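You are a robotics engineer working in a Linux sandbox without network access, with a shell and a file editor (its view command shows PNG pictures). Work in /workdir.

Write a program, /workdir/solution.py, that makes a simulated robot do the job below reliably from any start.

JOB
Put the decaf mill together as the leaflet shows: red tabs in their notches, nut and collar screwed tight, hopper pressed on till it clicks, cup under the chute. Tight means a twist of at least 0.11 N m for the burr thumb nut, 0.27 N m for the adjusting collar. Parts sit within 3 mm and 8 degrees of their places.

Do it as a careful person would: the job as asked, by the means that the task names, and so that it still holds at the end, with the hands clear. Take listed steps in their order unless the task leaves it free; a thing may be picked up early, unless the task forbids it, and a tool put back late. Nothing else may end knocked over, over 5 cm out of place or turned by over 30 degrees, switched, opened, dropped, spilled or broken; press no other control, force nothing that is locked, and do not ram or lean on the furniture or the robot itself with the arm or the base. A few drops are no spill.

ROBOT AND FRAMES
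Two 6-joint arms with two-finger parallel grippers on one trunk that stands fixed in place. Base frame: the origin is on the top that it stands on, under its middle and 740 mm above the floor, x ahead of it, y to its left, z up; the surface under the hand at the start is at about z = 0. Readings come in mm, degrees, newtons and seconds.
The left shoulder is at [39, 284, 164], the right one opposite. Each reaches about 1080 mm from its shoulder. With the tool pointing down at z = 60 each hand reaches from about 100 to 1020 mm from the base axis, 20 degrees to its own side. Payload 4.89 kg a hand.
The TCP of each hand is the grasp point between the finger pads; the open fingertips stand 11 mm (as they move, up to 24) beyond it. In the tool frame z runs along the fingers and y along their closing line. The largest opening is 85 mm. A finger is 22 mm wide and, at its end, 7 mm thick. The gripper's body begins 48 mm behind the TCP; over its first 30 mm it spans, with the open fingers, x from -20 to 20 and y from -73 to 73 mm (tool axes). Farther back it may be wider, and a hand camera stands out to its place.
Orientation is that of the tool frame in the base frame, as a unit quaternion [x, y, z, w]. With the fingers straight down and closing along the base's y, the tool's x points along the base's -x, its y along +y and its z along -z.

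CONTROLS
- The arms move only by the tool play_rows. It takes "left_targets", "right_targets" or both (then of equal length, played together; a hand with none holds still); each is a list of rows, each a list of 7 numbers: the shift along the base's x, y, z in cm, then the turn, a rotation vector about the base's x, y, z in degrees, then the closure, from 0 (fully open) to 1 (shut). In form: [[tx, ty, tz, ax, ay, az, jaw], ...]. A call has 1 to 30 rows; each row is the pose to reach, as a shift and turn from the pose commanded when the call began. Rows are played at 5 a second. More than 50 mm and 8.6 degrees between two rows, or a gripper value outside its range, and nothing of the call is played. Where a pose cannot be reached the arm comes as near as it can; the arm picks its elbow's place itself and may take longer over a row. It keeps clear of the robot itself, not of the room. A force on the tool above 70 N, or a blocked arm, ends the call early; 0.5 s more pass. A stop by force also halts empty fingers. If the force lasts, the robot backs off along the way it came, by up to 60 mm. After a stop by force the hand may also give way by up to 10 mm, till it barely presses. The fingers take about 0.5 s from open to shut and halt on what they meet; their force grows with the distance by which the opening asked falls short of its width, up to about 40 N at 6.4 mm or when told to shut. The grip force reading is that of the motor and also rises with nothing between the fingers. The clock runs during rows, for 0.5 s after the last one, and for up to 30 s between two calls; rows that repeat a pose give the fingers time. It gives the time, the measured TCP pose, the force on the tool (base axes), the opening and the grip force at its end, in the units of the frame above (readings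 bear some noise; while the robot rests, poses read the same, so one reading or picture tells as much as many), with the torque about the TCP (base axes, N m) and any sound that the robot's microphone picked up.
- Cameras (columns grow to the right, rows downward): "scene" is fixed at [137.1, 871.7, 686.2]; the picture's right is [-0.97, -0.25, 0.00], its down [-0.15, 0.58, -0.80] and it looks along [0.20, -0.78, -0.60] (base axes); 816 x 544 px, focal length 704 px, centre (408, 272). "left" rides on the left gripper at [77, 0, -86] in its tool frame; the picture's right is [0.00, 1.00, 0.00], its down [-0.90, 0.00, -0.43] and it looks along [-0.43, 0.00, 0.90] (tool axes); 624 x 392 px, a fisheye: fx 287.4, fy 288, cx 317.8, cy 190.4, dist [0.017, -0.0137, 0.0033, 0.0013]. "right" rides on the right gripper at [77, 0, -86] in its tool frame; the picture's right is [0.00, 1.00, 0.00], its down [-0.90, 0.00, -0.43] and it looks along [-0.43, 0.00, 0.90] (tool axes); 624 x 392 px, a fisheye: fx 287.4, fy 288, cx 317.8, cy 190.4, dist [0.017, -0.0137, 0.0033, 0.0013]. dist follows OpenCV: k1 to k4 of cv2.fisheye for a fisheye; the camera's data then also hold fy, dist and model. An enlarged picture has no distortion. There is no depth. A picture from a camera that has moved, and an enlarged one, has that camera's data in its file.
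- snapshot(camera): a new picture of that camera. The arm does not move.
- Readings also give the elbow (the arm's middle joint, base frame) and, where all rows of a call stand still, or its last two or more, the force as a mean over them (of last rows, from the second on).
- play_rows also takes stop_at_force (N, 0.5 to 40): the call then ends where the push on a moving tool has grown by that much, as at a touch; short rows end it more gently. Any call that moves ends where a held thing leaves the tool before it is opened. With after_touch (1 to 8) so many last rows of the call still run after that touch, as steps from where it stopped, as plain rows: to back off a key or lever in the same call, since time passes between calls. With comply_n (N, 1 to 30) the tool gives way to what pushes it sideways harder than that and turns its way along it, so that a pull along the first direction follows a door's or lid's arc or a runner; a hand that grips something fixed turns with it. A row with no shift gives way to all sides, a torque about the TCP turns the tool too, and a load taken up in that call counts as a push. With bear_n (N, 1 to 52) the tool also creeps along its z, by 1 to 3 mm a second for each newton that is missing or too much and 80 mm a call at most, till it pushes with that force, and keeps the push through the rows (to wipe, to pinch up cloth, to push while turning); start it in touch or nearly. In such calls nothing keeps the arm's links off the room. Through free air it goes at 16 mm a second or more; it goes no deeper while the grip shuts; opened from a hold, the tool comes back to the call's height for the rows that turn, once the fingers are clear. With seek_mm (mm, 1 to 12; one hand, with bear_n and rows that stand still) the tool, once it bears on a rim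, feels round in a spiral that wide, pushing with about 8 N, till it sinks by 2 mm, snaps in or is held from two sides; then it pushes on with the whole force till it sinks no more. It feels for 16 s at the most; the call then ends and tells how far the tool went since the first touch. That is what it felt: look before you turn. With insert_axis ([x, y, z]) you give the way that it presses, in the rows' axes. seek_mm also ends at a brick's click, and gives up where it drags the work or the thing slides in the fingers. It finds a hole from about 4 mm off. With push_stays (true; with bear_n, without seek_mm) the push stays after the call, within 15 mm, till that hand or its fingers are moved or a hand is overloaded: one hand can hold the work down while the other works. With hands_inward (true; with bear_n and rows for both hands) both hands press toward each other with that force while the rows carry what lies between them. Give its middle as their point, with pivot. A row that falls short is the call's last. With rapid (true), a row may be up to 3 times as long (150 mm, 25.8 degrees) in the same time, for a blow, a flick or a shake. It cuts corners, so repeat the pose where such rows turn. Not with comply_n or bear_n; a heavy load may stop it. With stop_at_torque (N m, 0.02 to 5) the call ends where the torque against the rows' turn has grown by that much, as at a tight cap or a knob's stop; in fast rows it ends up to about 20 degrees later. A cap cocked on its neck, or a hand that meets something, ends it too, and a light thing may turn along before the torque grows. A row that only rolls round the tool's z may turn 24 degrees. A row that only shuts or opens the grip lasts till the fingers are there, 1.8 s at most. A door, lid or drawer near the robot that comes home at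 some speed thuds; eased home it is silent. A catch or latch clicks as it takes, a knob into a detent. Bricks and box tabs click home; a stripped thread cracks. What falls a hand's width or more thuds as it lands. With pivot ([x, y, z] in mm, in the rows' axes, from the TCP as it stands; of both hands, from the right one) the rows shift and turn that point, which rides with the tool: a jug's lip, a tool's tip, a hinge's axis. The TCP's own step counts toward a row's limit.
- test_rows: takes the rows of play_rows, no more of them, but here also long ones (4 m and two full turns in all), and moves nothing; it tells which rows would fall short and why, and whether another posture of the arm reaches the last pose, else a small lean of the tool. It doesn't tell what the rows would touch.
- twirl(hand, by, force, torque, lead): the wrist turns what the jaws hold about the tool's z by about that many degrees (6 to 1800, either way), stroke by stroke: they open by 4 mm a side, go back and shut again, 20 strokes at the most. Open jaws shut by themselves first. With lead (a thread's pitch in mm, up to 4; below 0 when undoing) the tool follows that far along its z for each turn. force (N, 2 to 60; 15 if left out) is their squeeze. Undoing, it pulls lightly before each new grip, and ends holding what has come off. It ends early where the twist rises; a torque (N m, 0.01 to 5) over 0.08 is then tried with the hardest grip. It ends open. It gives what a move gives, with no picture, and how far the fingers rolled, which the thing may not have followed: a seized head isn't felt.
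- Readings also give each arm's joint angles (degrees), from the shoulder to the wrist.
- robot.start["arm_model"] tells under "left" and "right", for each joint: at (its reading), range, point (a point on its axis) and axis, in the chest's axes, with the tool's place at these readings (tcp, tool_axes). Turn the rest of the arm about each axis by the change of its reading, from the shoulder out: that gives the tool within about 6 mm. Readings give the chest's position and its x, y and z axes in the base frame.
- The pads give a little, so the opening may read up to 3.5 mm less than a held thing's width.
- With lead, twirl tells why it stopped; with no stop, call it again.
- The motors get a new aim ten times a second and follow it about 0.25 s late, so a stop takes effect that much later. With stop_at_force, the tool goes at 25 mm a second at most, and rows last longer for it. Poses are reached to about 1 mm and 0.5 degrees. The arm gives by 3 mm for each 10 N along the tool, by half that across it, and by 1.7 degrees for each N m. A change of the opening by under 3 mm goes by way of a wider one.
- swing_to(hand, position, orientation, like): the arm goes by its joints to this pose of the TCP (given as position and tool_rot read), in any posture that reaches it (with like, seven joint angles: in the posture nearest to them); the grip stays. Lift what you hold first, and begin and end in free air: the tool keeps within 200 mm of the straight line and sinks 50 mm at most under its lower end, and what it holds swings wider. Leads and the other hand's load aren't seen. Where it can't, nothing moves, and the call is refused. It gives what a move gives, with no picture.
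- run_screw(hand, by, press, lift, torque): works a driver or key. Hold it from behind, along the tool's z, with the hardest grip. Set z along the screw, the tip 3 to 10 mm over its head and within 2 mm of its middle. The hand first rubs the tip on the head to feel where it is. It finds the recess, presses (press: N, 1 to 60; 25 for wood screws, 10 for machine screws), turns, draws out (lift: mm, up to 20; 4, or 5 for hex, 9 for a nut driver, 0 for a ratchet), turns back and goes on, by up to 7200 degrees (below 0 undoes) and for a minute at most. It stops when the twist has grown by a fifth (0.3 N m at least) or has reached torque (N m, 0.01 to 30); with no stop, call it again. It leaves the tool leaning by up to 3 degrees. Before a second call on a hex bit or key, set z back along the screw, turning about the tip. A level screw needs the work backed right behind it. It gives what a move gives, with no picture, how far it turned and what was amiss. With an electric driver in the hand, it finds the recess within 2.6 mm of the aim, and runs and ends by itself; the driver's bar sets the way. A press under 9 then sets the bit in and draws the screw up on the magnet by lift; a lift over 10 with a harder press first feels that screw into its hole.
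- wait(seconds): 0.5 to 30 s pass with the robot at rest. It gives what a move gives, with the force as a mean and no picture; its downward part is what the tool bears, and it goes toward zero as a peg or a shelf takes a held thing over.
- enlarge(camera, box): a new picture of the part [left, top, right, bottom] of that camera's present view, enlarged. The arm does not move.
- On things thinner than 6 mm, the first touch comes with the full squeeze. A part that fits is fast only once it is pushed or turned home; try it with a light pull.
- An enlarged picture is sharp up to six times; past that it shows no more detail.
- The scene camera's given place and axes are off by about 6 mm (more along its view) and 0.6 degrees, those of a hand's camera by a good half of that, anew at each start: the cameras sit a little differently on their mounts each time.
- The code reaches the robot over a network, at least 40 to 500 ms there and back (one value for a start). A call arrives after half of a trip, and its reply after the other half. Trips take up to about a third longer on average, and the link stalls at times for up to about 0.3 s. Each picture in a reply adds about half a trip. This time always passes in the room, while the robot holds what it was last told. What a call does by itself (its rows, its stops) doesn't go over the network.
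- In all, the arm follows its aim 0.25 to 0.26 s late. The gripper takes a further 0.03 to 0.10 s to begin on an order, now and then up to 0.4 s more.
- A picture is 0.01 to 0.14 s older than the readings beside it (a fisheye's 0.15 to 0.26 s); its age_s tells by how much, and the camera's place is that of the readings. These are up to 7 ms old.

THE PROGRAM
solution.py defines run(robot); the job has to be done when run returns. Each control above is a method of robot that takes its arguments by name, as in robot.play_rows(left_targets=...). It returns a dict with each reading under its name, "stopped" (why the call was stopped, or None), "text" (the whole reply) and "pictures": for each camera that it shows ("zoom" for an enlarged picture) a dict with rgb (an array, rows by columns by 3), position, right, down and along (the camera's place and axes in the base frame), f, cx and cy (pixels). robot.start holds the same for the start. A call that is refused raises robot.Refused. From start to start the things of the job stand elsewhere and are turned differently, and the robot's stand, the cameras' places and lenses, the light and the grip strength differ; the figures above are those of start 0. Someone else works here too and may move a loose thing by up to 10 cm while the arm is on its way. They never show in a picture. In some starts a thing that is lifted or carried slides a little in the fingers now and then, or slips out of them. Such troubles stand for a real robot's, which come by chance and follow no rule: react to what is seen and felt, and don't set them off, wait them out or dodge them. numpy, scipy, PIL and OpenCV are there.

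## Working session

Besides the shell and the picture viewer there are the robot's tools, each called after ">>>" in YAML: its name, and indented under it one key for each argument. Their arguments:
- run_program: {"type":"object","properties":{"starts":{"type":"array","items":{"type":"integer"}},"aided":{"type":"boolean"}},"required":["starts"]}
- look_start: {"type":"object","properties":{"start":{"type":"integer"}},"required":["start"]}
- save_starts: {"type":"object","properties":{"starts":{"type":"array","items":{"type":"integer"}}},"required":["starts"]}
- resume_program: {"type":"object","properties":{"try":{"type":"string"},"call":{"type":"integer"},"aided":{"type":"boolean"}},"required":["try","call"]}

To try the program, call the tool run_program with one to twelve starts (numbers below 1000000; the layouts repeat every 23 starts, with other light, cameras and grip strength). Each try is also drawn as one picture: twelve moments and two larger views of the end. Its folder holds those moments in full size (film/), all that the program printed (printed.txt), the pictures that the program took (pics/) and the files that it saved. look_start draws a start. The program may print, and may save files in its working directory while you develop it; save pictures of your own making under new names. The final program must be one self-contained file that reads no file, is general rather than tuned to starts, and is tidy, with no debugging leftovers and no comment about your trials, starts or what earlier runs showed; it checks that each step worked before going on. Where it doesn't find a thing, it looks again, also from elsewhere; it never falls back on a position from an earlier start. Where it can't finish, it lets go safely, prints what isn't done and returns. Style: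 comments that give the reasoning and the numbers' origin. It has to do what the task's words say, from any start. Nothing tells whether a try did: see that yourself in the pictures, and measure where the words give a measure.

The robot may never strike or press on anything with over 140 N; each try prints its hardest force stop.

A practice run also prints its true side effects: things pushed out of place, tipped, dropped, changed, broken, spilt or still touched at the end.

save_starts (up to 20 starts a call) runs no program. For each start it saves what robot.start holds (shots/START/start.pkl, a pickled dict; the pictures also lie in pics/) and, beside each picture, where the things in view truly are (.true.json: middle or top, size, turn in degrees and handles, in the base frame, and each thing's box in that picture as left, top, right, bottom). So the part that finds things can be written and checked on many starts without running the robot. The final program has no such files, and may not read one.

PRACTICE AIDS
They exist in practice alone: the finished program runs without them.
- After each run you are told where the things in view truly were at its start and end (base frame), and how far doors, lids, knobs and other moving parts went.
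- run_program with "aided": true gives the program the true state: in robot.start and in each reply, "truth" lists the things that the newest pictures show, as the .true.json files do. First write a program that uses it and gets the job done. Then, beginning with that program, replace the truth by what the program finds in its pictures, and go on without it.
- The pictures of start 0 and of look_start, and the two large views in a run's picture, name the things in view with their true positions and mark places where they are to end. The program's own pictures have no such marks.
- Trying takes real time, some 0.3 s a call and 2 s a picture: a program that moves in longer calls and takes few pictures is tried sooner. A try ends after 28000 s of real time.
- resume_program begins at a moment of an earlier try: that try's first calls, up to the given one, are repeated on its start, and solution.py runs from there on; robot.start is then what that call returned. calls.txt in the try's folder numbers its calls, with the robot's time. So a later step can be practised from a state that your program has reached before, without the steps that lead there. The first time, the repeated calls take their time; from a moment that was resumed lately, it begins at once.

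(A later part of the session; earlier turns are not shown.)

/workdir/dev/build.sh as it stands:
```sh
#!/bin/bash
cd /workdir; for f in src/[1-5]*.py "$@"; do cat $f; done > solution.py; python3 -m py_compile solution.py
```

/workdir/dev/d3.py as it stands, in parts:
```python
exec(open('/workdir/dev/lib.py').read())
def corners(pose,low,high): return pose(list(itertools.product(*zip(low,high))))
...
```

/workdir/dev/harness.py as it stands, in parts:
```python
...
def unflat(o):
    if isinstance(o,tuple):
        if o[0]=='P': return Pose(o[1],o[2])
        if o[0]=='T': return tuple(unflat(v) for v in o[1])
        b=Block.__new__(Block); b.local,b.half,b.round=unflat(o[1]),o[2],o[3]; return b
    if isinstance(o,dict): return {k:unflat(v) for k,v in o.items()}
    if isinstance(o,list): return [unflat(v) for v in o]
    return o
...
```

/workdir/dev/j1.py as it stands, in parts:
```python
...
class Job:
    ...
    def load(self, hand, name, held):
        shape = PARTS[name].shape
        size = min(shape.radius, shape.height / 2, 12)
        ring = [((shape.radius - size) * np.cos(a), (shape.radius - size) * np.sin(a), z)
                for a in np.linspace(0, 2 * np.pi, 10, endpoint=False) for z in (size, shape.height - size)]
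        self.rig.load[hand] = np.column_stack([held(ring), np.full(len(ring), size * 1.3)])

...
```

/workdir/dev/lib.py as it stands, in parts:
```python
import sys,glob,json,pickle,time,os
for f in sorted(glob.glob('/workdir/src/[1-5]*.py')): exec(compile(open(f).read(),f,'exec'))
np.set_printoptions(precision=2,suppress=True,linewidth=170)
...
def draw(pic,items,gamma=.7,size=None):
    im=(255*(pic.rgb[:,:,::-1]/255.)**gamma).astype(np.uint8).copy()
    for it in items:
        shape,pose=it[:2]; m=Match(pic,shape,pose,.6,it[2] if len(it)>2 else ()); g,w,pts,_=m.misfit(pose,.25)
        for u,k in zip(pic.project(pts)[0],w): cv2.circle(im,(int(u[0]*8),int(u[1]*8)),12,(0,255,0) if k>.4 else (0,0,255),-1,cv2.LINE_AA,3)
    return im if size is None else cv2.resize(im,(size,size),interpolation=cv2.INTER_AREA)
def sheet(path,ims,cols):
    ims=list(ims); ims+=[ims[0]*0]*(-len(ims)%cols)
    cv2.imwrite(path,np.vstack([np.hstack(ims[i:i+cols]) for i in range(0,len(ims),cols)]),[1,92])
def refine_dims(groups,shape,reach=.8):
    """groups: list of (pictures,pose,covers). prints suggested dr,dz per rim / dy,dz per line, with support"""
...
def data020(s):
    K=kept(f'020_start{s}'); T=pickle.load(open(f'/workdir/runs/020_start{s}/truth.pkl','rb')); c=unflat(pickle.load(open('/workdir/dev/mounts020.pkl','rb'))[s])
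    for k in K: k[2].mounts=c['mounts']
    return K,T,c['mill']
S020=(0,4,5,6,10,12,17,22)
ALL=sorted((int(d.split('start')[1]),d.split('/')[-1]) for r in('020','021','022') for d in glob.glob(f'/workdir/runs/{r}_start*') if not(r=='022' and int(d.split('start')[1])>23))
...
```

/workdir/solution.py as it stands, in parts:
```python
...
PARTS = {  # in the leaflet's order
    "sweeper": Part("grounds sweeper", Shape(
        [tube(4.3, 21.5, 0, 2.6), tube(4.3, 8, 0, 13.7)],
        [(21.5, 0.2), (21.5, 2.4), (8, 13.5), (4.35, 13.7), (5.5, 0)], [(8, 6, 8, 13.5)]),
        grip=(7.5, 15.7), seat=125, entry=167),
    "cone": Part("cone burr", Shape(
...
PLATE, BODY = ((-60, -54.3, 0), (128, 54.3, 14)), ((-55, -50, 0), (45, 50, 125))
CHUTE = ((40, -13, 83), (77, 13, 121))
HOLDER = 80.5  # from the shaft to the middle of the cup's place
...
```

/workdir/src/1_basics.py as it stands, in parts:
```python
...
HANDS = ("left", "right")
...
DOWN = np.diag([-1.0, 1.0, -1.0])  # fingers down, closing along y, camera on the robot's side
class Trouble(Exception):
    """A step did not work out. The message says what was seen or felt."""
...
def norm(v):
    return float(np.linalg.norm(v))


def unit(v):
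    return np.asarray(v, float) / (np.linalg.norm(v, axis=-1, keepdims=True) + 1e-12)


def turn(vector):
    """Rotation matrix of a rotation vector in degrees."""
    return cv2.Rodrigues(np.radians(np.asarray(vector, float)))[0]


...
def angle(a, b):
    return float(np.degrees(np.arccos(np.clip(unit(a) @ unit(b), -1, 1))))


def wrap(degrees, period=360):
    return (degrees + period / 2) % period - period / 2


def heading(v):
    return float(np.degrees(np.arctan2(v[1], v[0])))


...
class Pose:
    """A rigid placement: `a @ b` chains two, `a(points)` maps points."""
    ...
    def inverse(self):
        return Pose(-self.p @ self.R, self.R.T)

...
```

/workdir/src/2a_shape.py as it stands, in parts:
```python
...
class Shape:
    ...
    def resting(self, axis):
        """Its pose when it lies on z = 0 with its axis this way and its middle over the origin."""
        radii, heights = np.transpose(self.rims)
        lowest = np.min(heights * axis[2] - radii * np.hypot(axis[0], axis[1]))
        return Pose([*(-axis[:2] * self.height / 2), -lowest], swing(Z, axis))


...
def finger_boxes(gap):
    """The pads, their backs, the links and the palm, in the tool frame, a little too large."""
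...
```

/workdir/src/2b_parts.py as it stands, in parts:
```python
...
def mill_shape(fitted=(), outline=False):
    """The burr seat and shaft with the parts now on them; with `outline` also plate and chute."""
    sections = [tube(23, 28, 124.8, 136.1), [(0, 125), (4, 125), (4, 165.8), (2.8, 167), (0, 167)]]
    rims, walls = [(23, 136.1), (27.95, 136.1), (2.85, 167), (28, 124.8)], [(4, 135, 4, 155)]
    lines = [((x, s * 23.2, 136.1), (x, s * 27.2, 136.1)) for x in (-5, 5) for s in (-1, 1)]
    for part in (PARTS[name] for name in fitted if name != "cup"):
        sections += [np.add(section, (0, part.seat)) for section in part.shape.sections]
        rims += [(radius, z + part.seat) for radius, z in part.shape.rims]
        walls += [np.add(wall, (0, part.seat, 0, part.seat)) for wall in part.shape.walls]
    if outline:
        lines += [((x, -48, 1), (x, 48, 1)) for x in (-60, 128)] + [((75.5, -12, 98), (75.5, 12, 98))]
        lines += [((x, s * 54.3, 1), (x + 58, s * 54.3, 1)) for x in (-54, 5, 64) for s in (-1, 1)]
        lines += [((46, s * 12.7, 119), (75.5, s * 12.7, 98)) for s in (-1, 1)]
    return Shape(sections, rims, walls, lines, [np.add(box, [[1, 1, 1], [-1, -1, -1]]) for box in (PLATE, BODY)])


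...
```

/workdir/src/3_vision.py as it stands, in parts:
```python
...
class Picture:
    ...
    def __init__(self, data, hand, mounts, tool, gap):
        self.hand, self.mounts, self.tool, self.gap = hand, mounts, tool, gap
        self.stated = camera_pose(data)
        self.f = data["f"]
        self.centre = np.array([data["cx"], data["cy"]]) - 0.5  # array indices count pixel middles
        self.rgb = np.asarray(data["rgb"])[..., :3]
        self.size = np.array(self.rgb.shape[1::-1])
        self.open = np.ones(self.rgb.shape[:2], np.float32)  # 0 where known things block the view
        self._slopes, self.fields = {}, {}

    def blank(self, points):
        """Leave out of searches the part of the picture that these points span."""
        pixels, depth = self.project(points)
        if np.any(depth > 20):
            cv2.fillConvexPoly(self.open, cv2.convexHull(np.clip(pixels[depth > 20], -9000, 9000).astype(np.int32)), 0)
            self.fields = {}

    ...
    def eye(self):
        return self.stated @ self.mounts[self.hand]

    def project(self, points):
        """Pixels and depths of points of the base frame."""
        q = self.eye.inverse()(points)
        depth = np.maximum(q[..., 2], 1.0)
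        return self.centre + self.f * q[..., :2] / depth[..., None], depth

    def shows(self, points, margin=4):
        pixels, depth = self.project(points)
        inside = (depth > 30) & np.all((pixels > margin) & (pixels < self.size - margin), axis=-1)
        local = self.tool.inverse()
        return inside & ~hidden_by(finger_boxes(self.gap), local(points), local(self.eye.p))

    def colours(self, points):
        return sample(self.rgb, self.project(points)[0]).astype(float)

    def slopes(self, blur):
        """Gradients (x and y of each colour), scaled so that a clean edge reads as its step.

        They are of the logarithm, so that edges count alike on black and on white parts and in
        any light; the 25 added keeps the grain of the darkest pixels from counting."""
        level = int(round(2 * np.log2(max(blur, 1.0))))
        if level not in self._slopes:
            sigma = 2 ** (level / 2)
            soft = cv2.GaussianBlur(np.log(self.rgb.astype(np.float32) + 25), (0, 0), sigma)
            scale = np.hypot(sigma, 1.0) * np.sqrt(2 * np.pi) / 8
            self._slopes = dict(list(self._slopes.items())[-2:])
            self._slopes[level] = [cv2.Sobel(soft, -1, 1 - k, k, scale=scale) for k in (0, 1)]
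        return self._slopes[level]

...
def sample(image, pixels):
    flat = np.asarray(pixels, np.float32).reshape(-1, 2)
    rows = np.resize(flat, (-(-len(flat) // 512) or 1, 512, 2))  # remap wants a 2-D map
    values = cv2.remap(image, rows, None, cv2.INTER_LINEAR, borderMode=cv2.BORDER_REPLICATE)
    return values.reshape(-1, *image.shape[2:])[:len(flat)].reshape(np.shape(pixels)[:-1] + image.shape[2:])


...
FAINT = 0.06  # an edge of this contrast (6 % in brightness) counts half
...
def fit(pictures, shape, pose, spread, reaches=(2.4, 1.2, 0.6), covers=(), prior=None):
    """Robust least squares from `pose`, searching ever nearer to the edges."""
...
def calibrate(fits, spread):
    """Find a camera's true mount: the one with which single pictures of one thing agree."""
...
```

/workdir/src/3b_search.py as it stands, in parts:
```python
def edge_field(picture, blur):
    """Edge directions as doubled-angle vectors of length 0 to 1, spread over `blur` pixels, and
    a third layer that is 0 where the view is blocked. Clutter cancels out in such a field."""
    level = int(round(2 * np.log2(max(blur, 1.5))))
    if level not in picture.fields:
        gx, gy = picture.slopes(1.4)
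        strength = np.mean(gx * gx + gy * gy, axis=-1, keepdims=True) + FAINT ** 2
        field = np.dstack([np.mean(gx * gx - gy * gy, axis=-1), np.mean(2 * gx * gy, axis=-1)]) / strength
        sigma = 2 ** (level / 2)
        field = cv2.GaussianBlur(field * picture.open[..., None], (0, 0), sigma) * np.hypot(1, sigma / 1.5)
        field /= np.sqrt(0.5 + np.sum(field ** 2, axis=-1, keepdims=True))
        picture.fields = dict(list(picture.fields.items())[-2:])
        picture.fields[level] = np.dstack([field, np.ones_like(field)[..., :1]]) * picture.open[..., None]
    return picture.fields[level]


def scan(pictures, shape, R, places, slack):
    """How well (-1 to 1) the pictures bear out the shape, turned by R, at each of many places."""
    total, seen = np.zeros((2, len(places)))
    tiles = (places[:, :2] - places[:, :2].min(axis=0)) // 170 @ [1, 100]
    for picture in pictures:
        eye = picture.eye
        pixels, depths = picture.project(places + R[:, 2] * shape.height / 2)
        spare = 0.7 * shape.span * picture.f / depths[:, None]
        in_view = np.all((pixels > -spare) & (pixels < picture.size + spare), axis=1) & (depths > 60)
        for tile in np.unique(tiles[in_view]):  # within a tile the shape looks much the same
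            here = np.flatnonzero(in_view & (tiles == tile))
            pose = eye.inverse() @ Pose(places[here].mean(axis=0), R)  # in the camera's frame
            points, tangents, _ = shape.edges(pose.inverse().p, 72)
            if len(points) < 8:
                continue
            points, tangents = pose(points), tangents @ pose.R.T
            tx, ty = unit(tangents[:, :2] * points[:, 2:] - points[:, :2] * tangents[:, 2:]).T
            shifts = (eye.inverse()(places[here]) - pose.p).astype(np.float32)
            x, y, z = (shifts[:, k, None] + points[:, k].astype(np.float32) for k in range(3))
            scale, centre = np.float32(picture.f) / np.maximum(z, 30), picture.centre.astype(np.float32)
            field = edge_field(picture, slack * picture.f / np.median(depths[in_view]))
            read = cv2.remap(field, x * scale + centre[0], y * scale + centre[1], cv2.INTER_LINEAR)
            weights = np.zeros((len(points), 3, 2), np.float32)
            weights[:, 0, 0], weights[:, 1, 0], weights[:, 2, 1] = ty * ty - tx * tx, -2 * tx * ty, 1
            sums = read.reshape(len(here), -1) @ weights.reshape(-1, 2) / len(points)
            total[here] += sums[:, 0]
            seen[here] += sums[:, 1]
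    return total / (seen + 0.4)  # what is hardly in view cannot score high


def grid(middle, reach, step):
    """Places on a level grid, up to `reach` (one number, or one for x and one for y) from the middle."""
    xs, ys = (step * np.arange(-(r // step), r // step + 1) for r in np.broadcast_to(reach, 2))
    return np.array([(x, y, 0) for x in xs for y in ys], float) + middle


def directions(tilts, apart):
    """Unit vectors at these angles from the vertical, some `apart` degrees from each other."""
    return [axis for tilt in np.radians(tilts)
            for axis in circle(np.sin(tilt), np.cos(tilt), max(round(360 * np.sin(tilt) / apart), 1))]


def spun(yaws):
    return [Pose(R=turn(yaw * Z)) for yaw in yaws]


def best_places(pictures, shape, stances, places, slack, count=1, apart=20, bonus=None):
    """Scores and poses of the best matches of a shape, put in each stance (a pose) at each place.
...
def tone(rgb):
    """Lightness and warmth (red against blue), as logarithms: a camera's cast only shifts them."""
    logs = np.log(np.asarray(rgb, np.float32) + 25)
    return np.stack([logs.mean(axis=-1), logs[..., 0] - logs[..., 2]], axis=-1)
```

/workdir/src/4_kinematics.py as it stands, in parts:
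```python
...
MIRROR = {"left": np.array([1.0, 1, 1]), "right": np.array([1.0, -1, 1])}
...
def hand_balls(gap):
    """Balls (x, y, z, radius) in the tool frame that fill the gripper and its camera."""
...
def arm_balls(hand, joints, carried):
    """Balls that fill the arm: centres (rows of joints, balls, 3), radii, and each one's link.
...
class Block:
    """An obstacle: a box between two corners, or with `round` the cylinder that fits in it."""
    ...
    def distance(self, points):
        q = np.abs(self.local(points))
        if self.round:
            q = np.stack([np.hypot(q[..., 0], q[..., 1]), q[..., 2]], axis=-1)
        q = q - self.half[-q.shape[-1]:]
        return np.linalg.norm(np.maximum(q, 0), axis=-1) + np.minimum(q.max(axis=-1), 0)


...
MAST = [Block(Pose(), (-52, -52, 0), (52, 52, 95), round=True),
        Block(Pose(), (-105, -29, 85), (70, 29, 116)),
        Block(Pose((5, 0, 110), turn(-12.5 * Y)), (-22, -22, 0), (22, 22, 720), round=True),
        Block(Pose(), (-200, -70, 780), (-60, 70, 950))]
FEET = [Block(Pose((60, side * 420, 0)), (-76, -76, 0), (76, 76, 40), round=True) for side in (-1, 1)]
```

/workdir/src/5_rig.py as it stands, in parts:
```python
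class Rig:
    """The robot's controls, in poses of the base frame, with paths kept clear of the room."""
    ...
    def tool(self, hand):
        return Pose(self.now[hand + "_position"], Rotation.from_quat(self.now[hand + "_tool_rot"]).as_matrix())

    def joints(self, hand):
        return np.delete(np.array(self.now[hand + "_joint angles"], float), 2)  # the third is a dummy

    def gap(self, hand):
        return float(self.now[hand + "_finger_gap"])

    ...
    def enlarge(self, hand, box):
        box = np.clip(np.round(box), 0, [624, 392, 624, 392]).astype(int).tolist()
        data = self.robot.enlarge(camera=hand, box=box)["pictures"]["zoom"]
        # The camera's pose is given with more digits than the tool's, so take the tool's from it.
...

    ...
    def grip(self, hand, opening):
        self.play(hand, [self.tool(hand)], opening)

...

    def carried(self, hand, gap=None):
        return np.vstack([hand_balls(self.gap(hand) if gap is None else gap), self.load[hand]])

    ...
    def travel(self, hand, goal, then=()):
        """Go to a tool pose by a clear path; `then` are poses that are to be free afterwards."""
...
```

```bash
cd /workdir && cat > src/6_scene.py <<'EOF'

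# ---------------------------------------------------------------------------------------------
# The scene: where things are, and the looking that finds it out.
# ---------------------------------------------------------------------------------------------

STANDING = directions((0, 12, 24), 13)  # on the edge of a board a part leans by up to 30 degrees
ANY_WAY = directions((0, 25, 70, 92, 115, 155, 180), 28)


def upright(yaw):
    """The tool pointing down, rolled by `yaw` about the vertical."""
    return turn(yaw * Z) @ DOWN


def corners(pose, box):
    return pose(list(itertools.product(*zip(*box))))


def drum(pose, radius, height):
    return Block(pose, (-radius, -radius, 0), (radius, radius, height), round=True)


class Scene:
    CRUISE = 95  # height of all travel: the tallest loose part, askew on a board, reaches 88

    def __init__(self, rig):
        self.rig = rig
        self.at = {}  # name: pose of the foot of each loose part
        self.fitted = []  # names of the parts that are in their places
        self.mill, self.leaflet, self.boards = None, None, []
        self.calibrated = set()
        self.table_tone = {}  # hand: the bare table as that camera sees it
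        # Till the room has been seen, the hands go no lower and no farther ahead than they start.
        starts = np.array([rig.tool(hand).p for hand in HANDS])
        rig.floor = starts[:, 2].min() - 30
        rig.fence(starts[:, 0].max() + 70)

    # --- bookkeeping

    def note(self, name, pose):
        self.at[name] = pose
        self.rig.room[name] = [drum(pose, PARTS[name].shape.radius, PARTS[name].shape.height)]

    def forget(self, name):
        self.at.pop(name, None)
        self.rig.room.pop(name, None)

    def note_mill(self, pose):
        self.mill = Pose(pose.p * [1, 1, 0], turn(heading(pose.R[:, 0]) * Z))
        self.rig.room["mill"] = [Block(self.mill, *box) for box in (PLATE, BODY, CHUTE)]
        self.rig.room["stack"] = [drum(self.mill, 28, 136), drum(self.mill, 4, 167)] + [
            drum(self.place_of(name), PARTS[name].shape.radius, PARTS[name].shape.height) for name in self.fitted]

    def place_of(self, name):
        return self.mill @ Pose((HOLDER * (name == "cup"), 0, PARTS[name].seat))

    def top(self):
        return max([167] + [PARTS[name].seat + PARTS[name].shape.height for name in self.fitted])

    def slabs(self):
        """The flat things that a part can stand on, the table first."""
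        return ([Block(Pose(), (-2000, -2000, -500), (2000, 2000, 0))]
                + [Block(board, *BOARD_BOX) for board in self.boards] + [Block(self.mill, *PLATE)])

    def on_ground(self, places):
        """The places, each at the height of what lies under it."""
        level = places * [1, 1, 0]
        heights = [np.where(slab.distance(level + Z) < 0, 2 * slab.half[2], 0) for slab in self.slabs()[1:]]
        return level + np.max(heights, axis=0)[:, None] * Z

    # --- the whole table

    def overview(self, shift):
        """Eight pictures that cover the table from the robot's feet to the wall, most of it from
        two sides; the robot itself is blanked in them."""
        rig, pictures = self.rig, []
        ball = unit(corners(Pose(), ((-1, -1, -1), (1, 1, 1))).tolist() + [*np.eye(3), *-np.eye(3)])
        for hand, x, pitch in (("left", 440, -5), ("right", 440, -5), ("right", 300, 20), ("left", 300, 20)):
            rig.grip(hand, 85) if rig.gap(hand) < 70 else None
            rig.travel(hand, Pose(np.add((x, 170, 380), shift) * MIRROR[hand], turn(pitch * Y) @ DOWN))
            for left in (98, 298):
                picture = rig.enlarge(hand, (left, 0, left + 240, 240))
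                for block in MAST[:3] + FEET:
                    picture.blank(corners(block.local.inverse(), block.half * [[-0.8, -0.8, -1], [0.8, 0.8, 1]]))
                for box in finger_boxes(picture.gap):
                    picture.blank(corners(picture.tool, box))
                for arm in HANDS:
                    centres, radii, link = arm_balls(arm, rig.joints(arm), hand_balls(85))
                    for centre, radius in itertools.compress(zip(centres[0], radii), (link < 3) | (arm != hand)):
                        picture.blank(centre + 0.9 * radius * ball)
                pictures.append(picture)
        return pictures

    def survey(self, wanted):
        """Find all that there is, from other places too if the mill or the wanted part is missing."""
        for shift in ((0, 0, 0), (-40, 90, 20), (-60, -80, 40)):
            pictures = self.overview(shift)
            if self.find_leaflet(pictures) and self.find_mill(pictures, (330, 0, 0), (300, 420)):
                self.find_boards(pictures)
                for hand in set(HANDS) - self.calibrated:
                    self.calibrate(hand)
                self.find_parts(pictures, wanted)
                if wanted in self.at or self.find_on_mill(wanted):
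                    return
        missing = "leaflet" if self.leaflet is None else "mill" if self.mill is None else PARTS[wanted].title
        raise Trouble(f"the {missing} is nowhere to be seen")

    def find_leaflet(self, pictures):
        places = grid((480, 100, 0), (220, 400), 8)
        score, pose = best_places(pictures, LEAFLET, spun(range(-12, 13, 3)), places, 5)[0]
        if score > 0.35:
            self.leaflet = pose
            self.rig.room["leaflet"] = [Block(pose @ FACE, *FACE_BOX)]
            self.rig.fence(pose.p[0] + 205)  # the easel is 195 deep, and the wall is behind it
        return self.leaflet is not None

    def find_mill(self, pictures, middle, reach):
        """The round seat gives the place, whichever way the mill is turned; its outline the turn."""
        whole = mill_shape(self.fitted, outline=True)
        spots = best_places(pictures, mill_shape(self.fitted), [Pose()], grid(middle, reach, 4), 2.5, count=2)
        score, pose = max((best_places(pictures, whole, spun(range(0, 360, 5)), grid(spot.p, 4, 4), 3)[0]
                           for _, spot in spots), key=lambda match: match[0])
        if score > 0.33:
            self.note_mill(fit(pictures, whole, pose, [5, 5, 0.1, 0.01, 0.01, 4], (4, 2, 1)).pose)
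            self.rig.floor = self.CRUISE
        return score > 0.33

    def find_boards(self, pictures):
        matches = best_places(pictures, BOARD, spun(range(-12, 13, 3)), grid((330, 0, 0), (240, 440), 8), 5, 2, 180)
        self.boards = [fit(pictures, BOARD, pose, [8, 8, 0.1, 0.01, 0.01, 3], (8, 4, 2)).pose
                       for score, pose in matches if score > 0.45]

    def likeness(self, pictures, name):
        """A bonus for searches: how far (0 to 0.6) the pictures show the part's colour at each place."""
        part = PARTS[name]

        def bonus(R, places):
            total, seen = 0, 0.3
            for picture in pictures:
                pixels = picture.project(places[:, None] + part.skin @ R.T)[0]
                shown = sample(picture.open, pixels) * np.all((pixels > 0) & (pixels < picture.size), axis=-1)
                off = (tone(sample(picture.rgb, pixels)) - self.table_tone[picture.hand] - part.tone) / part.tone_spread
                total += np.mean(shown * np.exp(-0.5 * np.sum(off ** 2, axis=-1)), axis=1)
                seen += shown.mean(axis=1)
            return 0.6 * total / seen
        return bonus

    def find_parts(self, pictures, wanted):
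        for picture in pictures:
            picture.blank(corners(self.leaflet @ FACE, ((0, -210, 0), (305, 210, 0))))
            for box in (BODY, CHUTE, ((-30, -30, 125), (30, 30, self.top() - 20))):
                picture.blank(corners(self.mill, box))
        places = self.on_ground(grid((290, 0, 0), (360, 520), 4))
        bare = places[places[:, 2] == 0][::7]
        for hand in HANDS:
            self.table_tone[hand] = np.median(np.vstack([
                tone(picture.colours(bare[picture.shows(bare) & (sample(picture.open, picture.project(bare)[0]) > 0)]))
                for picture in pictures if picture.hand == hand]), axis=0)
        matches = []
        for name, part in PARTS.items():
            self.forget(name)
            if name not in self.fitted:
                axes = ANY_WAY if name == wanted and self.mishaps else [Z]
                bonus = self.likeness(pictures, name)
                for _, pose in best_places(pictures, part.shape, [part.shape.resting(axis) for axis in axes],
                                           places, 2.5, 3, 30, bonus):
                    near = [turned for turned in directions((0, 15, 30, 90, 180), 17) if angle(turned, pose.axis) < 35]
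                    local = grid(pose(part.middle) * [1, 1, 0], 6, 2)
                    matches.append((name, *best_places(
                        pictures, part.shape, [part.shape.resting(axis) for axis in near + [pose.axis]],
                        np.vstack([local, local + 8 * Z, self.on_ground(local)]), 1.5, bonus=bonus)[0]))
        self.matches = matches
        # The surest matches go first, and no two parts can be in one place.
        for name, score, pose in sorted(matches, key=lambda match: -match[1]):
            taken = any(self.rig.room[rival][0].distance(pose(PARTS[name].middle)) < 4 for rival in self.at)
            if score > 0.55 and name not in self.at and not taken:
                self.note(name, pose)
EOF
python3 - <<'EOF'
s=open('/workdir/src/5_rig.py').read()
s=s.replace('''    def carried(self, hand, gap=None):''','''    def fence(self, ahead):
        """Keep the arms short of a wall ahead, and on the right within 250 mm of the arm's base."""
        self.room["walls"] = [Block(Pose(), (ahead, -3000, -100), (3000, 3000, 3000)),
                              Block(Pose(), (-3000, -3000, -100), (3000, -670, 3000))]

    def carried(self, hand, gap=None):''')
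open('/workdir/src/5_rig.py','w').write(s)
s=open('/workdir/dev/lib.py').read()
s=s.replace("[1-5]*.py","[1-7]*.py")
s+='''
SEAT=mill_shape()
def true_mill(T): m=T['mill']; return Pose([*m['centre'][:2],0],turn((m['yaw']-90)*Z))@Pose([-34,0,0])
class FakeRobot:
    start=pickle.load(open('/workdir/shots/14/start.pkl','rb'))
def fake_scene(P):
    rig=Rig(FakeRobot()); sc=Scene(rig); it=iter(P); rig.mounts=P[0].mounts
    rig.travel=rig.grip=lambda *a,**k:None
    def enl(h,box):
        p=next(it); rig.joints=lambda a:np.array(p.joints[a]); return p
    rig.enlarge=enl; sc.mishaps=0
    return sc
'''
open('/workdir/dev/lib.py','w').write(s)
EOF
sed -i 's/\[1-5\]/[1-7]/' dev/build.sh
cat > dev/d5.py <<'EOF'
exec(open('/workdir/dev/lib.py').read())
M=pickle.load(open('/workdir/dev/mounts020.pkl','rb'))
for s,_ in ALL[int(sys.argv[1])::2]:
    P,T=survey(s); sc=fake_scene(P); t=time.time(); P=sc.overview((0,0,0))
    if s in M: P[0].mounts.update(unflat(M[s])['mounts'])
    sc.find_leaflet(P); sc.find_mill(P,(330,0,0),(300,420)); sc.find_boards(P); t1=time.time()-t; sc.find_parts(P,'nut'); m=true_mill(T)
    print(s,'C' if s in M else ' ',(sc.mill.p-m.p)[:2].round(),round(wrap(heading(sc.mill.R[:,0])-heading(m.R[:,0])),1),len(sc.boards),end=' ')
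    for n,part in PARTS.items():
        d=lambda p:norm(p(part.middle)[:2]-T[n]['centre'][:2])
        good=max([x for k,x,p in sc.matches if k==n and d(p)<12],default=0); bad=max([x for k,x,p in sc.matches if k==n and d(p)>=12],default=0)
        print(n[:3]+('' if n in sc.at and d(sc.at[n])<12 else '!!!'),f'{good:.2f}/{bad:.2f}'.replace('0.','.'),end=' ')
    print(round(t1),round(time.time()-t),flush=True)
EOF
export OMP_NUM_THREADS=1 OPENBLAS_NUM_THREADS=1; python3 dev/d5.py 0 > /tmp/a & python3 dev/d5.py 1 > /tmp/b; wait; cat /tmp/a /tmp/b
```

```text
Still running in the background as job /tmp/bash_jobs.1000/5775ac6add93 (pid 3911).
```

```bash
cat /tmp/bash_jobs.1000/5775ac6add93/stdout /tmp/bash_jobs.1000/5775ac6add93/stderr
```

```text
0 C [-1.  0.] -0.1 2 swe .97/.66 con .94/.67 nut .83/.54 rin .94/.73 col .85/.86 sea 1.19/.59 hop .89/.63 lid 1.12/.69 cup 1.09/.80 7 17
2   [-2.  3.] 0.5 2 swe 1.01/.63 con .84/.78 nut .99/.55 rin .94/.79 col 1.14/.88 sea 1.14/.68 hop 1.03/.61 lid 1.17/.73 cup 1.13/.85 9 21
4 C [2. 2.] -2.7 2 swe 1.00/.59 con 1.02/.63 nut .76/.46 rin 1.10/.74 col 1.17/.77 sea 1.04/.69 hop .83/.51 lid .99/.79 cup .92/.82 8 25
6 C [-2.  1.] 0.3 2 swe .78/.58 con 1.03/.61 nut .87/.49 rin .94/.68 col 1.02/.82 sea 1.16/.65 hop .99/.62 lid 1.00/.69 cup 1.06/.79 7 18
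8   [4. 4.] -1.1 2 swe .85/.56 con .82/.64 nut .81/.42 rin .90/.76 col 1.11/.89 sea .96/.69 hop .86/.58 lid 1.05/.69 cup 1.02/.82 7 18
10 C [0. 1.] 0.8 2 swe .93/.59 con .83/.73 nut 1.02/.48 rin .92/.79 col .95/.74 sea 1.08/.62 hop 1.00/.63 lid 1.10/.71 cup 1.01/.73 8 19
12 C [0. 1.] 1.0 2 swe .95/.61 con .96/.66 nut .89/.52 rin .93/.70 col .94/.87 sea 1.11/.62 hop .85/.62 lid 1.04/.82 cup 1.05/.79 7 17
1   [ 1. -0.] -0.3 2 swe .89/.66 con 1.09/.65 nut .95/.55 rin .91/.74 col .95/.78 sea 1.18/.60 hop .89/.64 lid 1.02/.69 cup 1.06/.78 8 18
3   [-0.  1.] 2.6 2 swe 1.07/.55 con .70/.65 nut .59/.44 rin .97/.73 col 1.04/.77 sea .96/.68 hop .80/.59 lid .93/.69 cup .89/.84 8 21
5 C [-0. -1.] 0.1 2 swe .92/.59 con .83/.68 nut .88/.46 rin 1.03/.80 col 1.01/.74 sea 1.08/.64 hop .86/.57 lid 1.12/.76 cup!!! .82/.85 9 21
7   [ 2. -1.] -1.0 2 swe .95/.62 con!!! .00/.61 nut .56/.40 rin .93/.69 col .81/.81 sea 1.02/.64 hop .91/.59 lid 1.06/.76 cup .84/.73 8 19
9   [-3.  2.] 0.4 2 swe .89/.68 con .97/.66 nut .89/.53 rin .94/.79 col 1.10/.74 sea 1.15/.61 hop .84/.71 lid 1.07/.63 cup .86/.70 7 18
11   [ 3. -1.] -0.1 2 swe 1.03/.67 con 1.06/.68 nut .94/.61 rin 1.05/.73 col 1.09/.84 sea 1.17/.68 hop .94/.67 lid 1.03/.80 cup 1.01/.75 8 20
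13   [-4. -7.] 1.4 2 swe .90/.57 con .89/.74 nut .78/.43 rin .95/.80 col 1.04/.71 sea .97/.68 hop .75/.66 lid 1.07/.76 cup .76/.77 7 17
15   [-0.  3.] 1.1 2 swe 1.12/.52 con .82/.68 nut .85/.61 rin .91/.78 col .98/.70 sea 1.14/.59 hop 1.04/.62 lid 1.04/.64 cup .94/.72 23 34
17 C [-0. -0.] -0.1 2 swe .90/.67 con .90/.67 nut .88/.42 rin .82/.67 col .98/.75 sea 1.12/.59 hop .74/.67 lid 1.04/.66 cup .85/.77 7 17
19   [ 0. -3.] 0.8 2 swe .97/.67 con .91/.64 nut .69/.44 rin 1.08/.69 col .89/.92 sea 1.22/.65 hop .99/.55 lid 1.05/.75 cup 1.03/.79 7 17
21   [1. 2.] 0.8 2 swe 1.05/.66 con .88/.70 nut .85/.49 rin .88/.69 col 1.02/.91 sea 1.16/.65 hop .86/.66 lid 1.09/.68 cup .85/.76 7 18
29   [4. 1.] -0.2 2 swe!!! .00/.83 con .81/.64 nut .77/.49 rin .98/.69 col 1.01/.83 sea 1.14/.66 hop .93/.63 lid 1.02/.73 cup .99/.77 8 18
bash: line 305:  3918 Killed                     python3 dev/d5.py 1 > /tmp/b
```

```bash
cd /workdir && python3 - <<'EOF'
s=open('/workdir/src/3b_search.py').read()
a=s.index('    if level not in picture.fields:'); b=s.index('def scan')
s=s[:a]+'''    if 0 not in picture.fields:
        gx, gy = picture.slopes(1.4, keep=False)
        strength = np.mean(gx * gx + gy * gy, axis=-1, keepdims=True) + FAINT ** 2
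        picture.fields[0] = np.dstack([np.mean(gx * gx - gy * gy, axis=-1), np.mean(2 * gx * gy, axis=-1)]) / strength
    if level not in picture.fields:
        sigma, open_ = 2 ** (level / 2), picture.open[..., None]
        field = cv2.GaussianBlur(picture.fields[0] * open_, (0, 0), sigma) * np.float32(np.hypot(1, sigma / 1.5))
        field /= np.sqrt(0.5 + np.sum(field ** 2, axis=-1, keepdims=True))
        picture.fields = {0: picture.fields[0], level: np.dstack([field * open_, open_]), **dict([picture.fields.popitem()])}
    return picture.fields[level]


'''+s[b:]
s=s.replace('''        picture.fields = {0: picture.fields[0], level: np.dstack([field * open_, open_]), **dict([picture.fields.popitem()])}
''','''        picture.fields[level] = np.dstack([field * open_, open_])
''').replace("picture.slopes(1.4, keep=False)","picture.slopes(1.4)")
open('/workdir/src/3b_search.py','w').write(s)
s=open('/workdir/src/3_vision.py').read()
s=s.replace("            self._slopes = dict(list(self._slopes.items())[-2:])\n","            self._slopes = dict(list(self._slopes.items())[-1:])  # they are large: keep two sets\n")
s=s.replace("""            self.fields = {}

""","""            self.fields = {}

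""")
open('/workdir/src/3_vision.py','w').write(s)
EOF
cat > dev/d6.py <<'EOF'
exec(open('/workdir/dev/lib.py').read())
import gc
M=pickle.load(open('/workdir/dev/mounts020.pkl','rb')); ims=[]
for s,n in ((5,'cup'),(7,'cone'),(29,'sweeper')):
    P,T=survey(s); sc=fake_scene(P); t=time.time(); P=sc.overview((0,0,0))
    if s in M: P[0].mounts.update(unflat(M[s])['mounts'])
    sc.find_leaflet(P); sc.find_mill(P,(330,0,0),(300,420)); sc.find_boards(P); sc.find_parts(P,'nut')
    print(s,T[n]['centre'],[(round(x,2),p.p.round()) for k,x,p in sc.matches if k==n],{k:v.p.round() for k,v in sc.at.items()})
    true=Pose(np.array(T[n]['centre'])-PARTS[n].middle); row=[]
    for q in (true,sc.at.get(n,true)):
        k=0
        for p in P:
            if p.shows(q.p[None],10)[0] and k<4:
                im=draw(p,[(PARTS[n].shape,q)]); im[p.open==0]//=2; u=np.clip(p.project(q(PARTS[n].middle))[0],80,544).astype(int); ims.append(cv2.resize(im[u[1]-80:u[1]+80,u[0]-80:u[0]+80],(230,230))); k+=1
        ims+=[np.zeros((230,230,3),np.uint8)]*(4-k)
    del P,sc; gc.collect()
sheet('view/a.jpg',ims,8)
EOF
python3 dev/d6.py
```

```text
5 [495.0, -16.0, 28.0] [(0.82, array([496., -16.,  -2.])), (0.85, array([440., 236.,  12.])), (0.67, array([292., 295.,   6.]))] {'lid': array([ 244., -258.,   -0.]), 'seal': array([188.,   6.,  -0.]), 'ring': array([292., 290.,   8.]), 'collar': array([442., 230.,   0.]), 'sweeper': array([207., 171.,   5.]), 'nut': array([252., 232.,   8.]), 'hopper': array([ 456., -296.,    8.]), 'cup': array([440., 236.,  12.]), 'cone': array([417., 120.,   7.])}
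7 [142.0, 222.0, 9.0] [(0.53, array([347., 156.,   7.])), (0.61, array([506., -40.,   7.])), (0.48, array([ 297., -300.,   12.]))] {'lid': array([ 300., -298.,    8.]), 'seal': array([ 199., -279.,    6.]), 'sweeper': array([268.,  98.,   0.]), 'ring': array([350., 140.,   0.]), 'hopper': array([ 452., -238.,    8.]), 'cup': array([500., -36.,  -2.]), 'collar': array([240., 380.,   7.]), 'nut': array([142., 288.,   2.])}
29 [59.0, 275.0, 7.0] [(0.83, array([ 71., 269.,  13.])), (0.54, array([381., -92.,   5.])), (0.57, array([597.,  69.,  11.]))] {'seal': array([384., -90.,   8.]), 'lid': array([ 106., -252.,   -0.]), 'collar': array([260., 233.,  15.]), 'cup': array([ 220., -136.,    6.]), 'ring': array([132., 134.,   8.]), 'hopper': array([ 262., -256.,    8.]), 'sweeper': array([ 71., 269.,  13.]), 'cone': array([353., 238.,  12.]), 'nut': array([218., 303.,  13.])}
```

View /workdir/view/a.jpg

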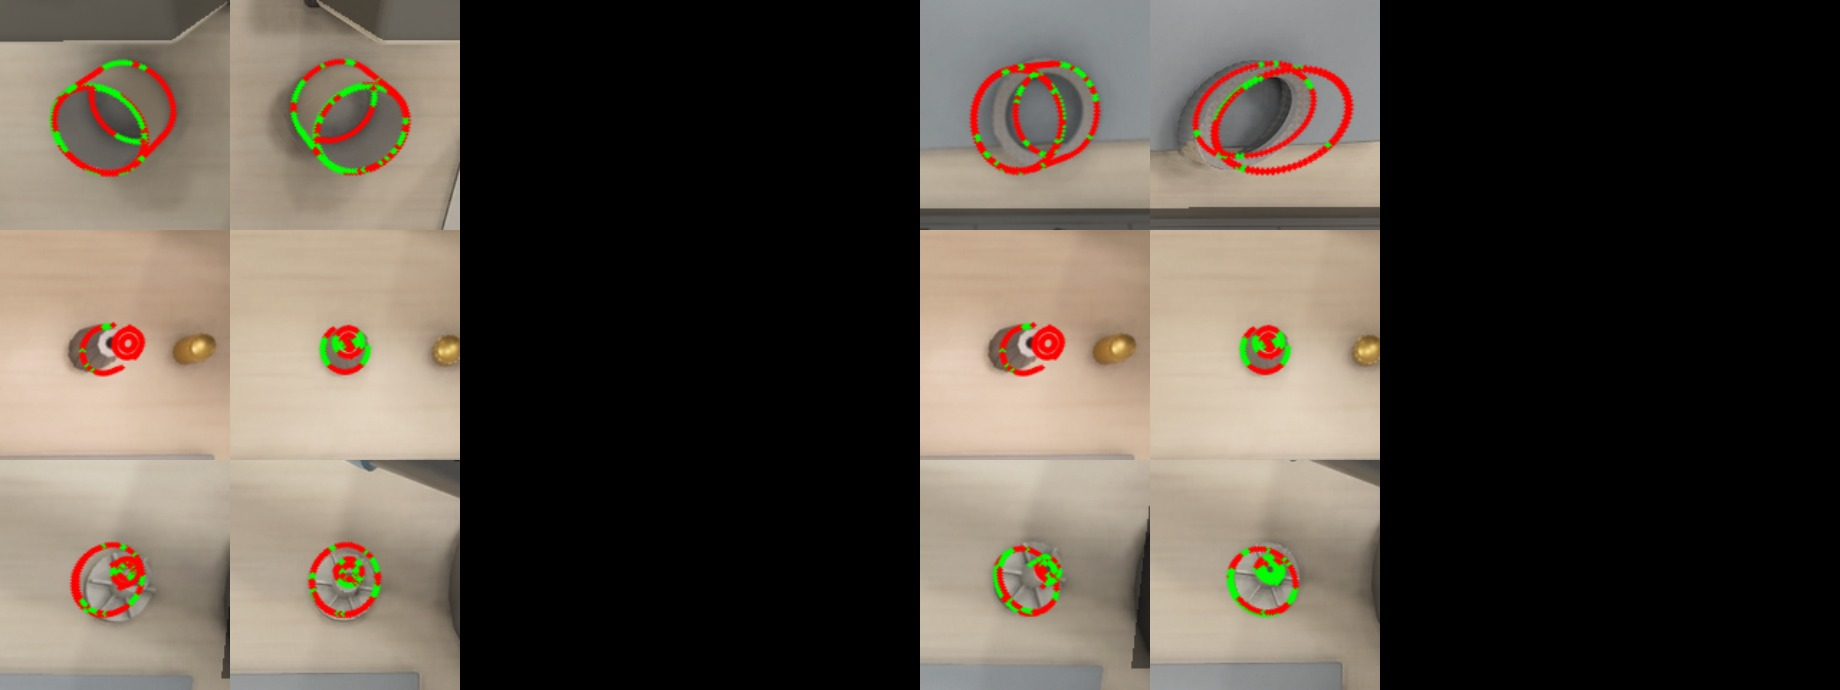

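```bash
cd /workdir && python3 - <<'EOF'
s=open('/workdir/src/2b_parts.py').read()
s=s.replace('''        lines += [((x, -48, 1), (x, 48, 1)) for x in (-60, 128)] + [((75.5, -12, 98), (75.5, 12, 98))]
        lines += [((x, s * 54.3, 1), (x + 58, s * 54.3, 1)) for x in (-54, 5, 64) for s in (-1, 1)]
        lines += [((46, s * 12.7, 119), (75.5, s * 12.7, 98)) for s in (-1, 1)]
''','''        lines += [((x, -48, z), (x, 48, z)) for x in (-60, 128) for z in (1, 13.2)]
        lines += [((x, s * 54.3, z), (x + 86, s * 54.3, z)) for x in (-54, 36) for s in (-1, 1) for z in (1, 13.2)]
        lines += [((46, s * 12.7, 119), (75.5, s * 12.7, 98)) for s in (-1, 1)] + [((75.5, -12, 98), (75.5, 12, 98))]
''').replace("np.add(box, [[1, 1, 1], [-1, -1, -1]])","np.add(box, [[0.5, 0.5, 0], [-0.5, -0.5, -1]])")
open('/workdir/src/2b_parts.py','w').write(s)
s=open('/workdir/src/6_scene.py').read()
s=s.replace('''            taken = any(self.rig.room[rival][0].distance(pose(PARTS[name].middle)) < 4 for rival in self.at)
''','''            taken = any(norm((pose(PARTS[name].middle) - place(PARTS[rival].middle))[:2])
                        < 0.7 * (PARTS[name].shape.radius + PARTS[rival].shape.radius) for rival, place in self.at.items())
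''').replace("places, 2.5, 3, 30, bonus)","places, 2.5, 4, 30, bonus)")
open('/workdir/src/6_scene.py','w').write(s)
EOF
cat > dev/d7.py <<'EOF'
exec(open('/workdir/dev/lib.py').read())
import gc
M=pickle.load(open('/workdir/dev/mounts020.pkl','rb')); G=[]; whole=mill_shape((),True); ims=[]
for s in S020:
    P,T=survey(s); P[0].mounts.update(unflat(M[s])['mounts']); m=unflat(M[s])['mill']; t=true_mill(T)
    f=fit(P,whole,m,[3,3,.1,.01,.01,3],(3,2,1)); print(s,(f.pose.p-t.p)[:2],'yaw notch %.1f outline %.1f'%(wrap(heading(m.R[:,0])-heading(t.R[:,0])),wrap(heading(f.pose.R[:,0])-heading(t.R[:,0]))),round(f.support,2))
    keep=[p for p in P if p.shows(m((100,0,0))[None],40)[0]]
    if s in (4,6,12):
        for p in keep[:3]:
            im=draw(p,[(whole,f.pose)]); u=np.clip(p.project(m((40,0,40)))[0],190,434).astype(int); ims.append(cv2.resize(im[u[1]-190:u[1]+190,u[0]-190:u[0]+190],(460,460)))
    for p in P: p._slopes={}
    G.append((P,f.pose,())); gc.collect()
refine_dims(G[:5],whole,2.)
sheet('view/a.jpg',ims,4)
EOF
python3 dev/d7.py
```

```text
0 [ 0.04 -0.  ] yaw notch -0.2 outline -0.1 0.39
4 [-0.52 -0.48] yaw notch -0.1 outline -0.1 0.37
5 [ 0.1 -0.8] yaw notch 0.1 outline 0.1 0.48
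6 [-0.21  0.16] yaw notch 0.3 outline 0.4 0.38
10 [0.42 1.21] yaw notch -0.1 outline 0.9 0.43
12 [-0.01  0.41] yaw notch -0.1 outline -0.5 0.45
17 [ 1.16 -1.2 ] yaw notch -0.7 outline -0.5 0.42
22 [ 1.12 -0.86] yaw notch -1.0 outline -1.9 0.24
0 (23, 136.1) n 823 sup 0.38 d [ 0.11 -0.12]
1 (27.95, 136.1) n 967 sup 0.35 d [0.04 0.23]
2 (2.85, 167) n 323 sup 0.38 d [0.08 0.2 ]
3 (28, 124.8) n 508 sup 0.41 d [-0.04 -0.31]
4 ((-5, -23.2, 136.1), (-5, -27.2, 136.1)) n 33 sup 0.21 d [0.28 0.   0.42]
5 ((-5, 23.2, 136.1), (-5, 27.2, 136.1)) n 33 sup 0.22 d [ 0.03 -0.   -0.08]
6 ((5, -23.2, 136.1), (5, -27.2, 136.1)) n 36 sup 0.23 d [0.02 0.   0.29]
7 ((5, 23.2, 136.1), (5, 27.2, 136.1)) n 36 sup 0.26 d [-0.05  0.    0.07]
8 ((-60, -48, 1), (-60, 48, 1)) n 120 sup 0.59 d [0.18 0.   0.59]
9 ((-60, -48, 13.2), (-60, 48, 13.2)) n 136 sup 0.42 d [-0.13 -0.   -1.21]
10 ((128, -48, 1), (128, 48, 1)) n 72 sup 0.76 d [ 0.01 -0.    0.63]
11 ((128, -48, 13.2), (128, 48, 13.2)) n 338 sup 0.52 d [-0.08 -0.   -0.07]
12 ((-54, -54.3, 1), (32, -54.3, 1)) n 208 sup 0.45 d [0.   0.13 0.19]
13 ((-54, -54.3, 13.2), (32, -54.3, 13.2)) n 205 sup 0.32 d [ 0.    0.1  -0.78]
14 ((-54, 54.3, 1), (32, 54.3, 1)) n 198 sup 0.53 d [ 0.   -0.26 -0.12]
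15 ((-54, 54.3, 13.2), (32, 54.3, 13.2)) n 196 sup 0.24 d [-0.    0.13 -0.58]
16 ((36, -54.3, 1), (122, -54.3, 1)) n 192 sup 0.62 d [-0.    0.16 -0.66]
17 ((36, -54.3, 13.2), (122, -54.3, 13.2)) n 335 sup 0.44 d [-0.    0.14 -0.08]
18 ((36, 54.3, 1), (122, 54.3, 1)) n 192 sup 0.65 d [ 0.   -0.21 -0.71]
19 ((36, 54.3, 13.2), (122, 54.3, 13.2)) n 335 sup 0.40 d [ 0.   -0.28  0.21]
20 ((46, -12.7, 119), (75.5, -12.7, 98)) n 285 sup 0.42 d [ 0.13 -0.1   0.18]
21 ((46, 12.7, 119), (75.5, 12.7, 98)) n 285 sup 0.36 d [0.35 0.19 0.49]
22 ((75.5, -12, 98), (75.5, 12, 98)) n 192 sup 0.28 d [ 0.47 -0.   -0.11]
23 (4, 135, 4, 155) n 216 sup 0.35 d [-0.01 -0.  ]
```

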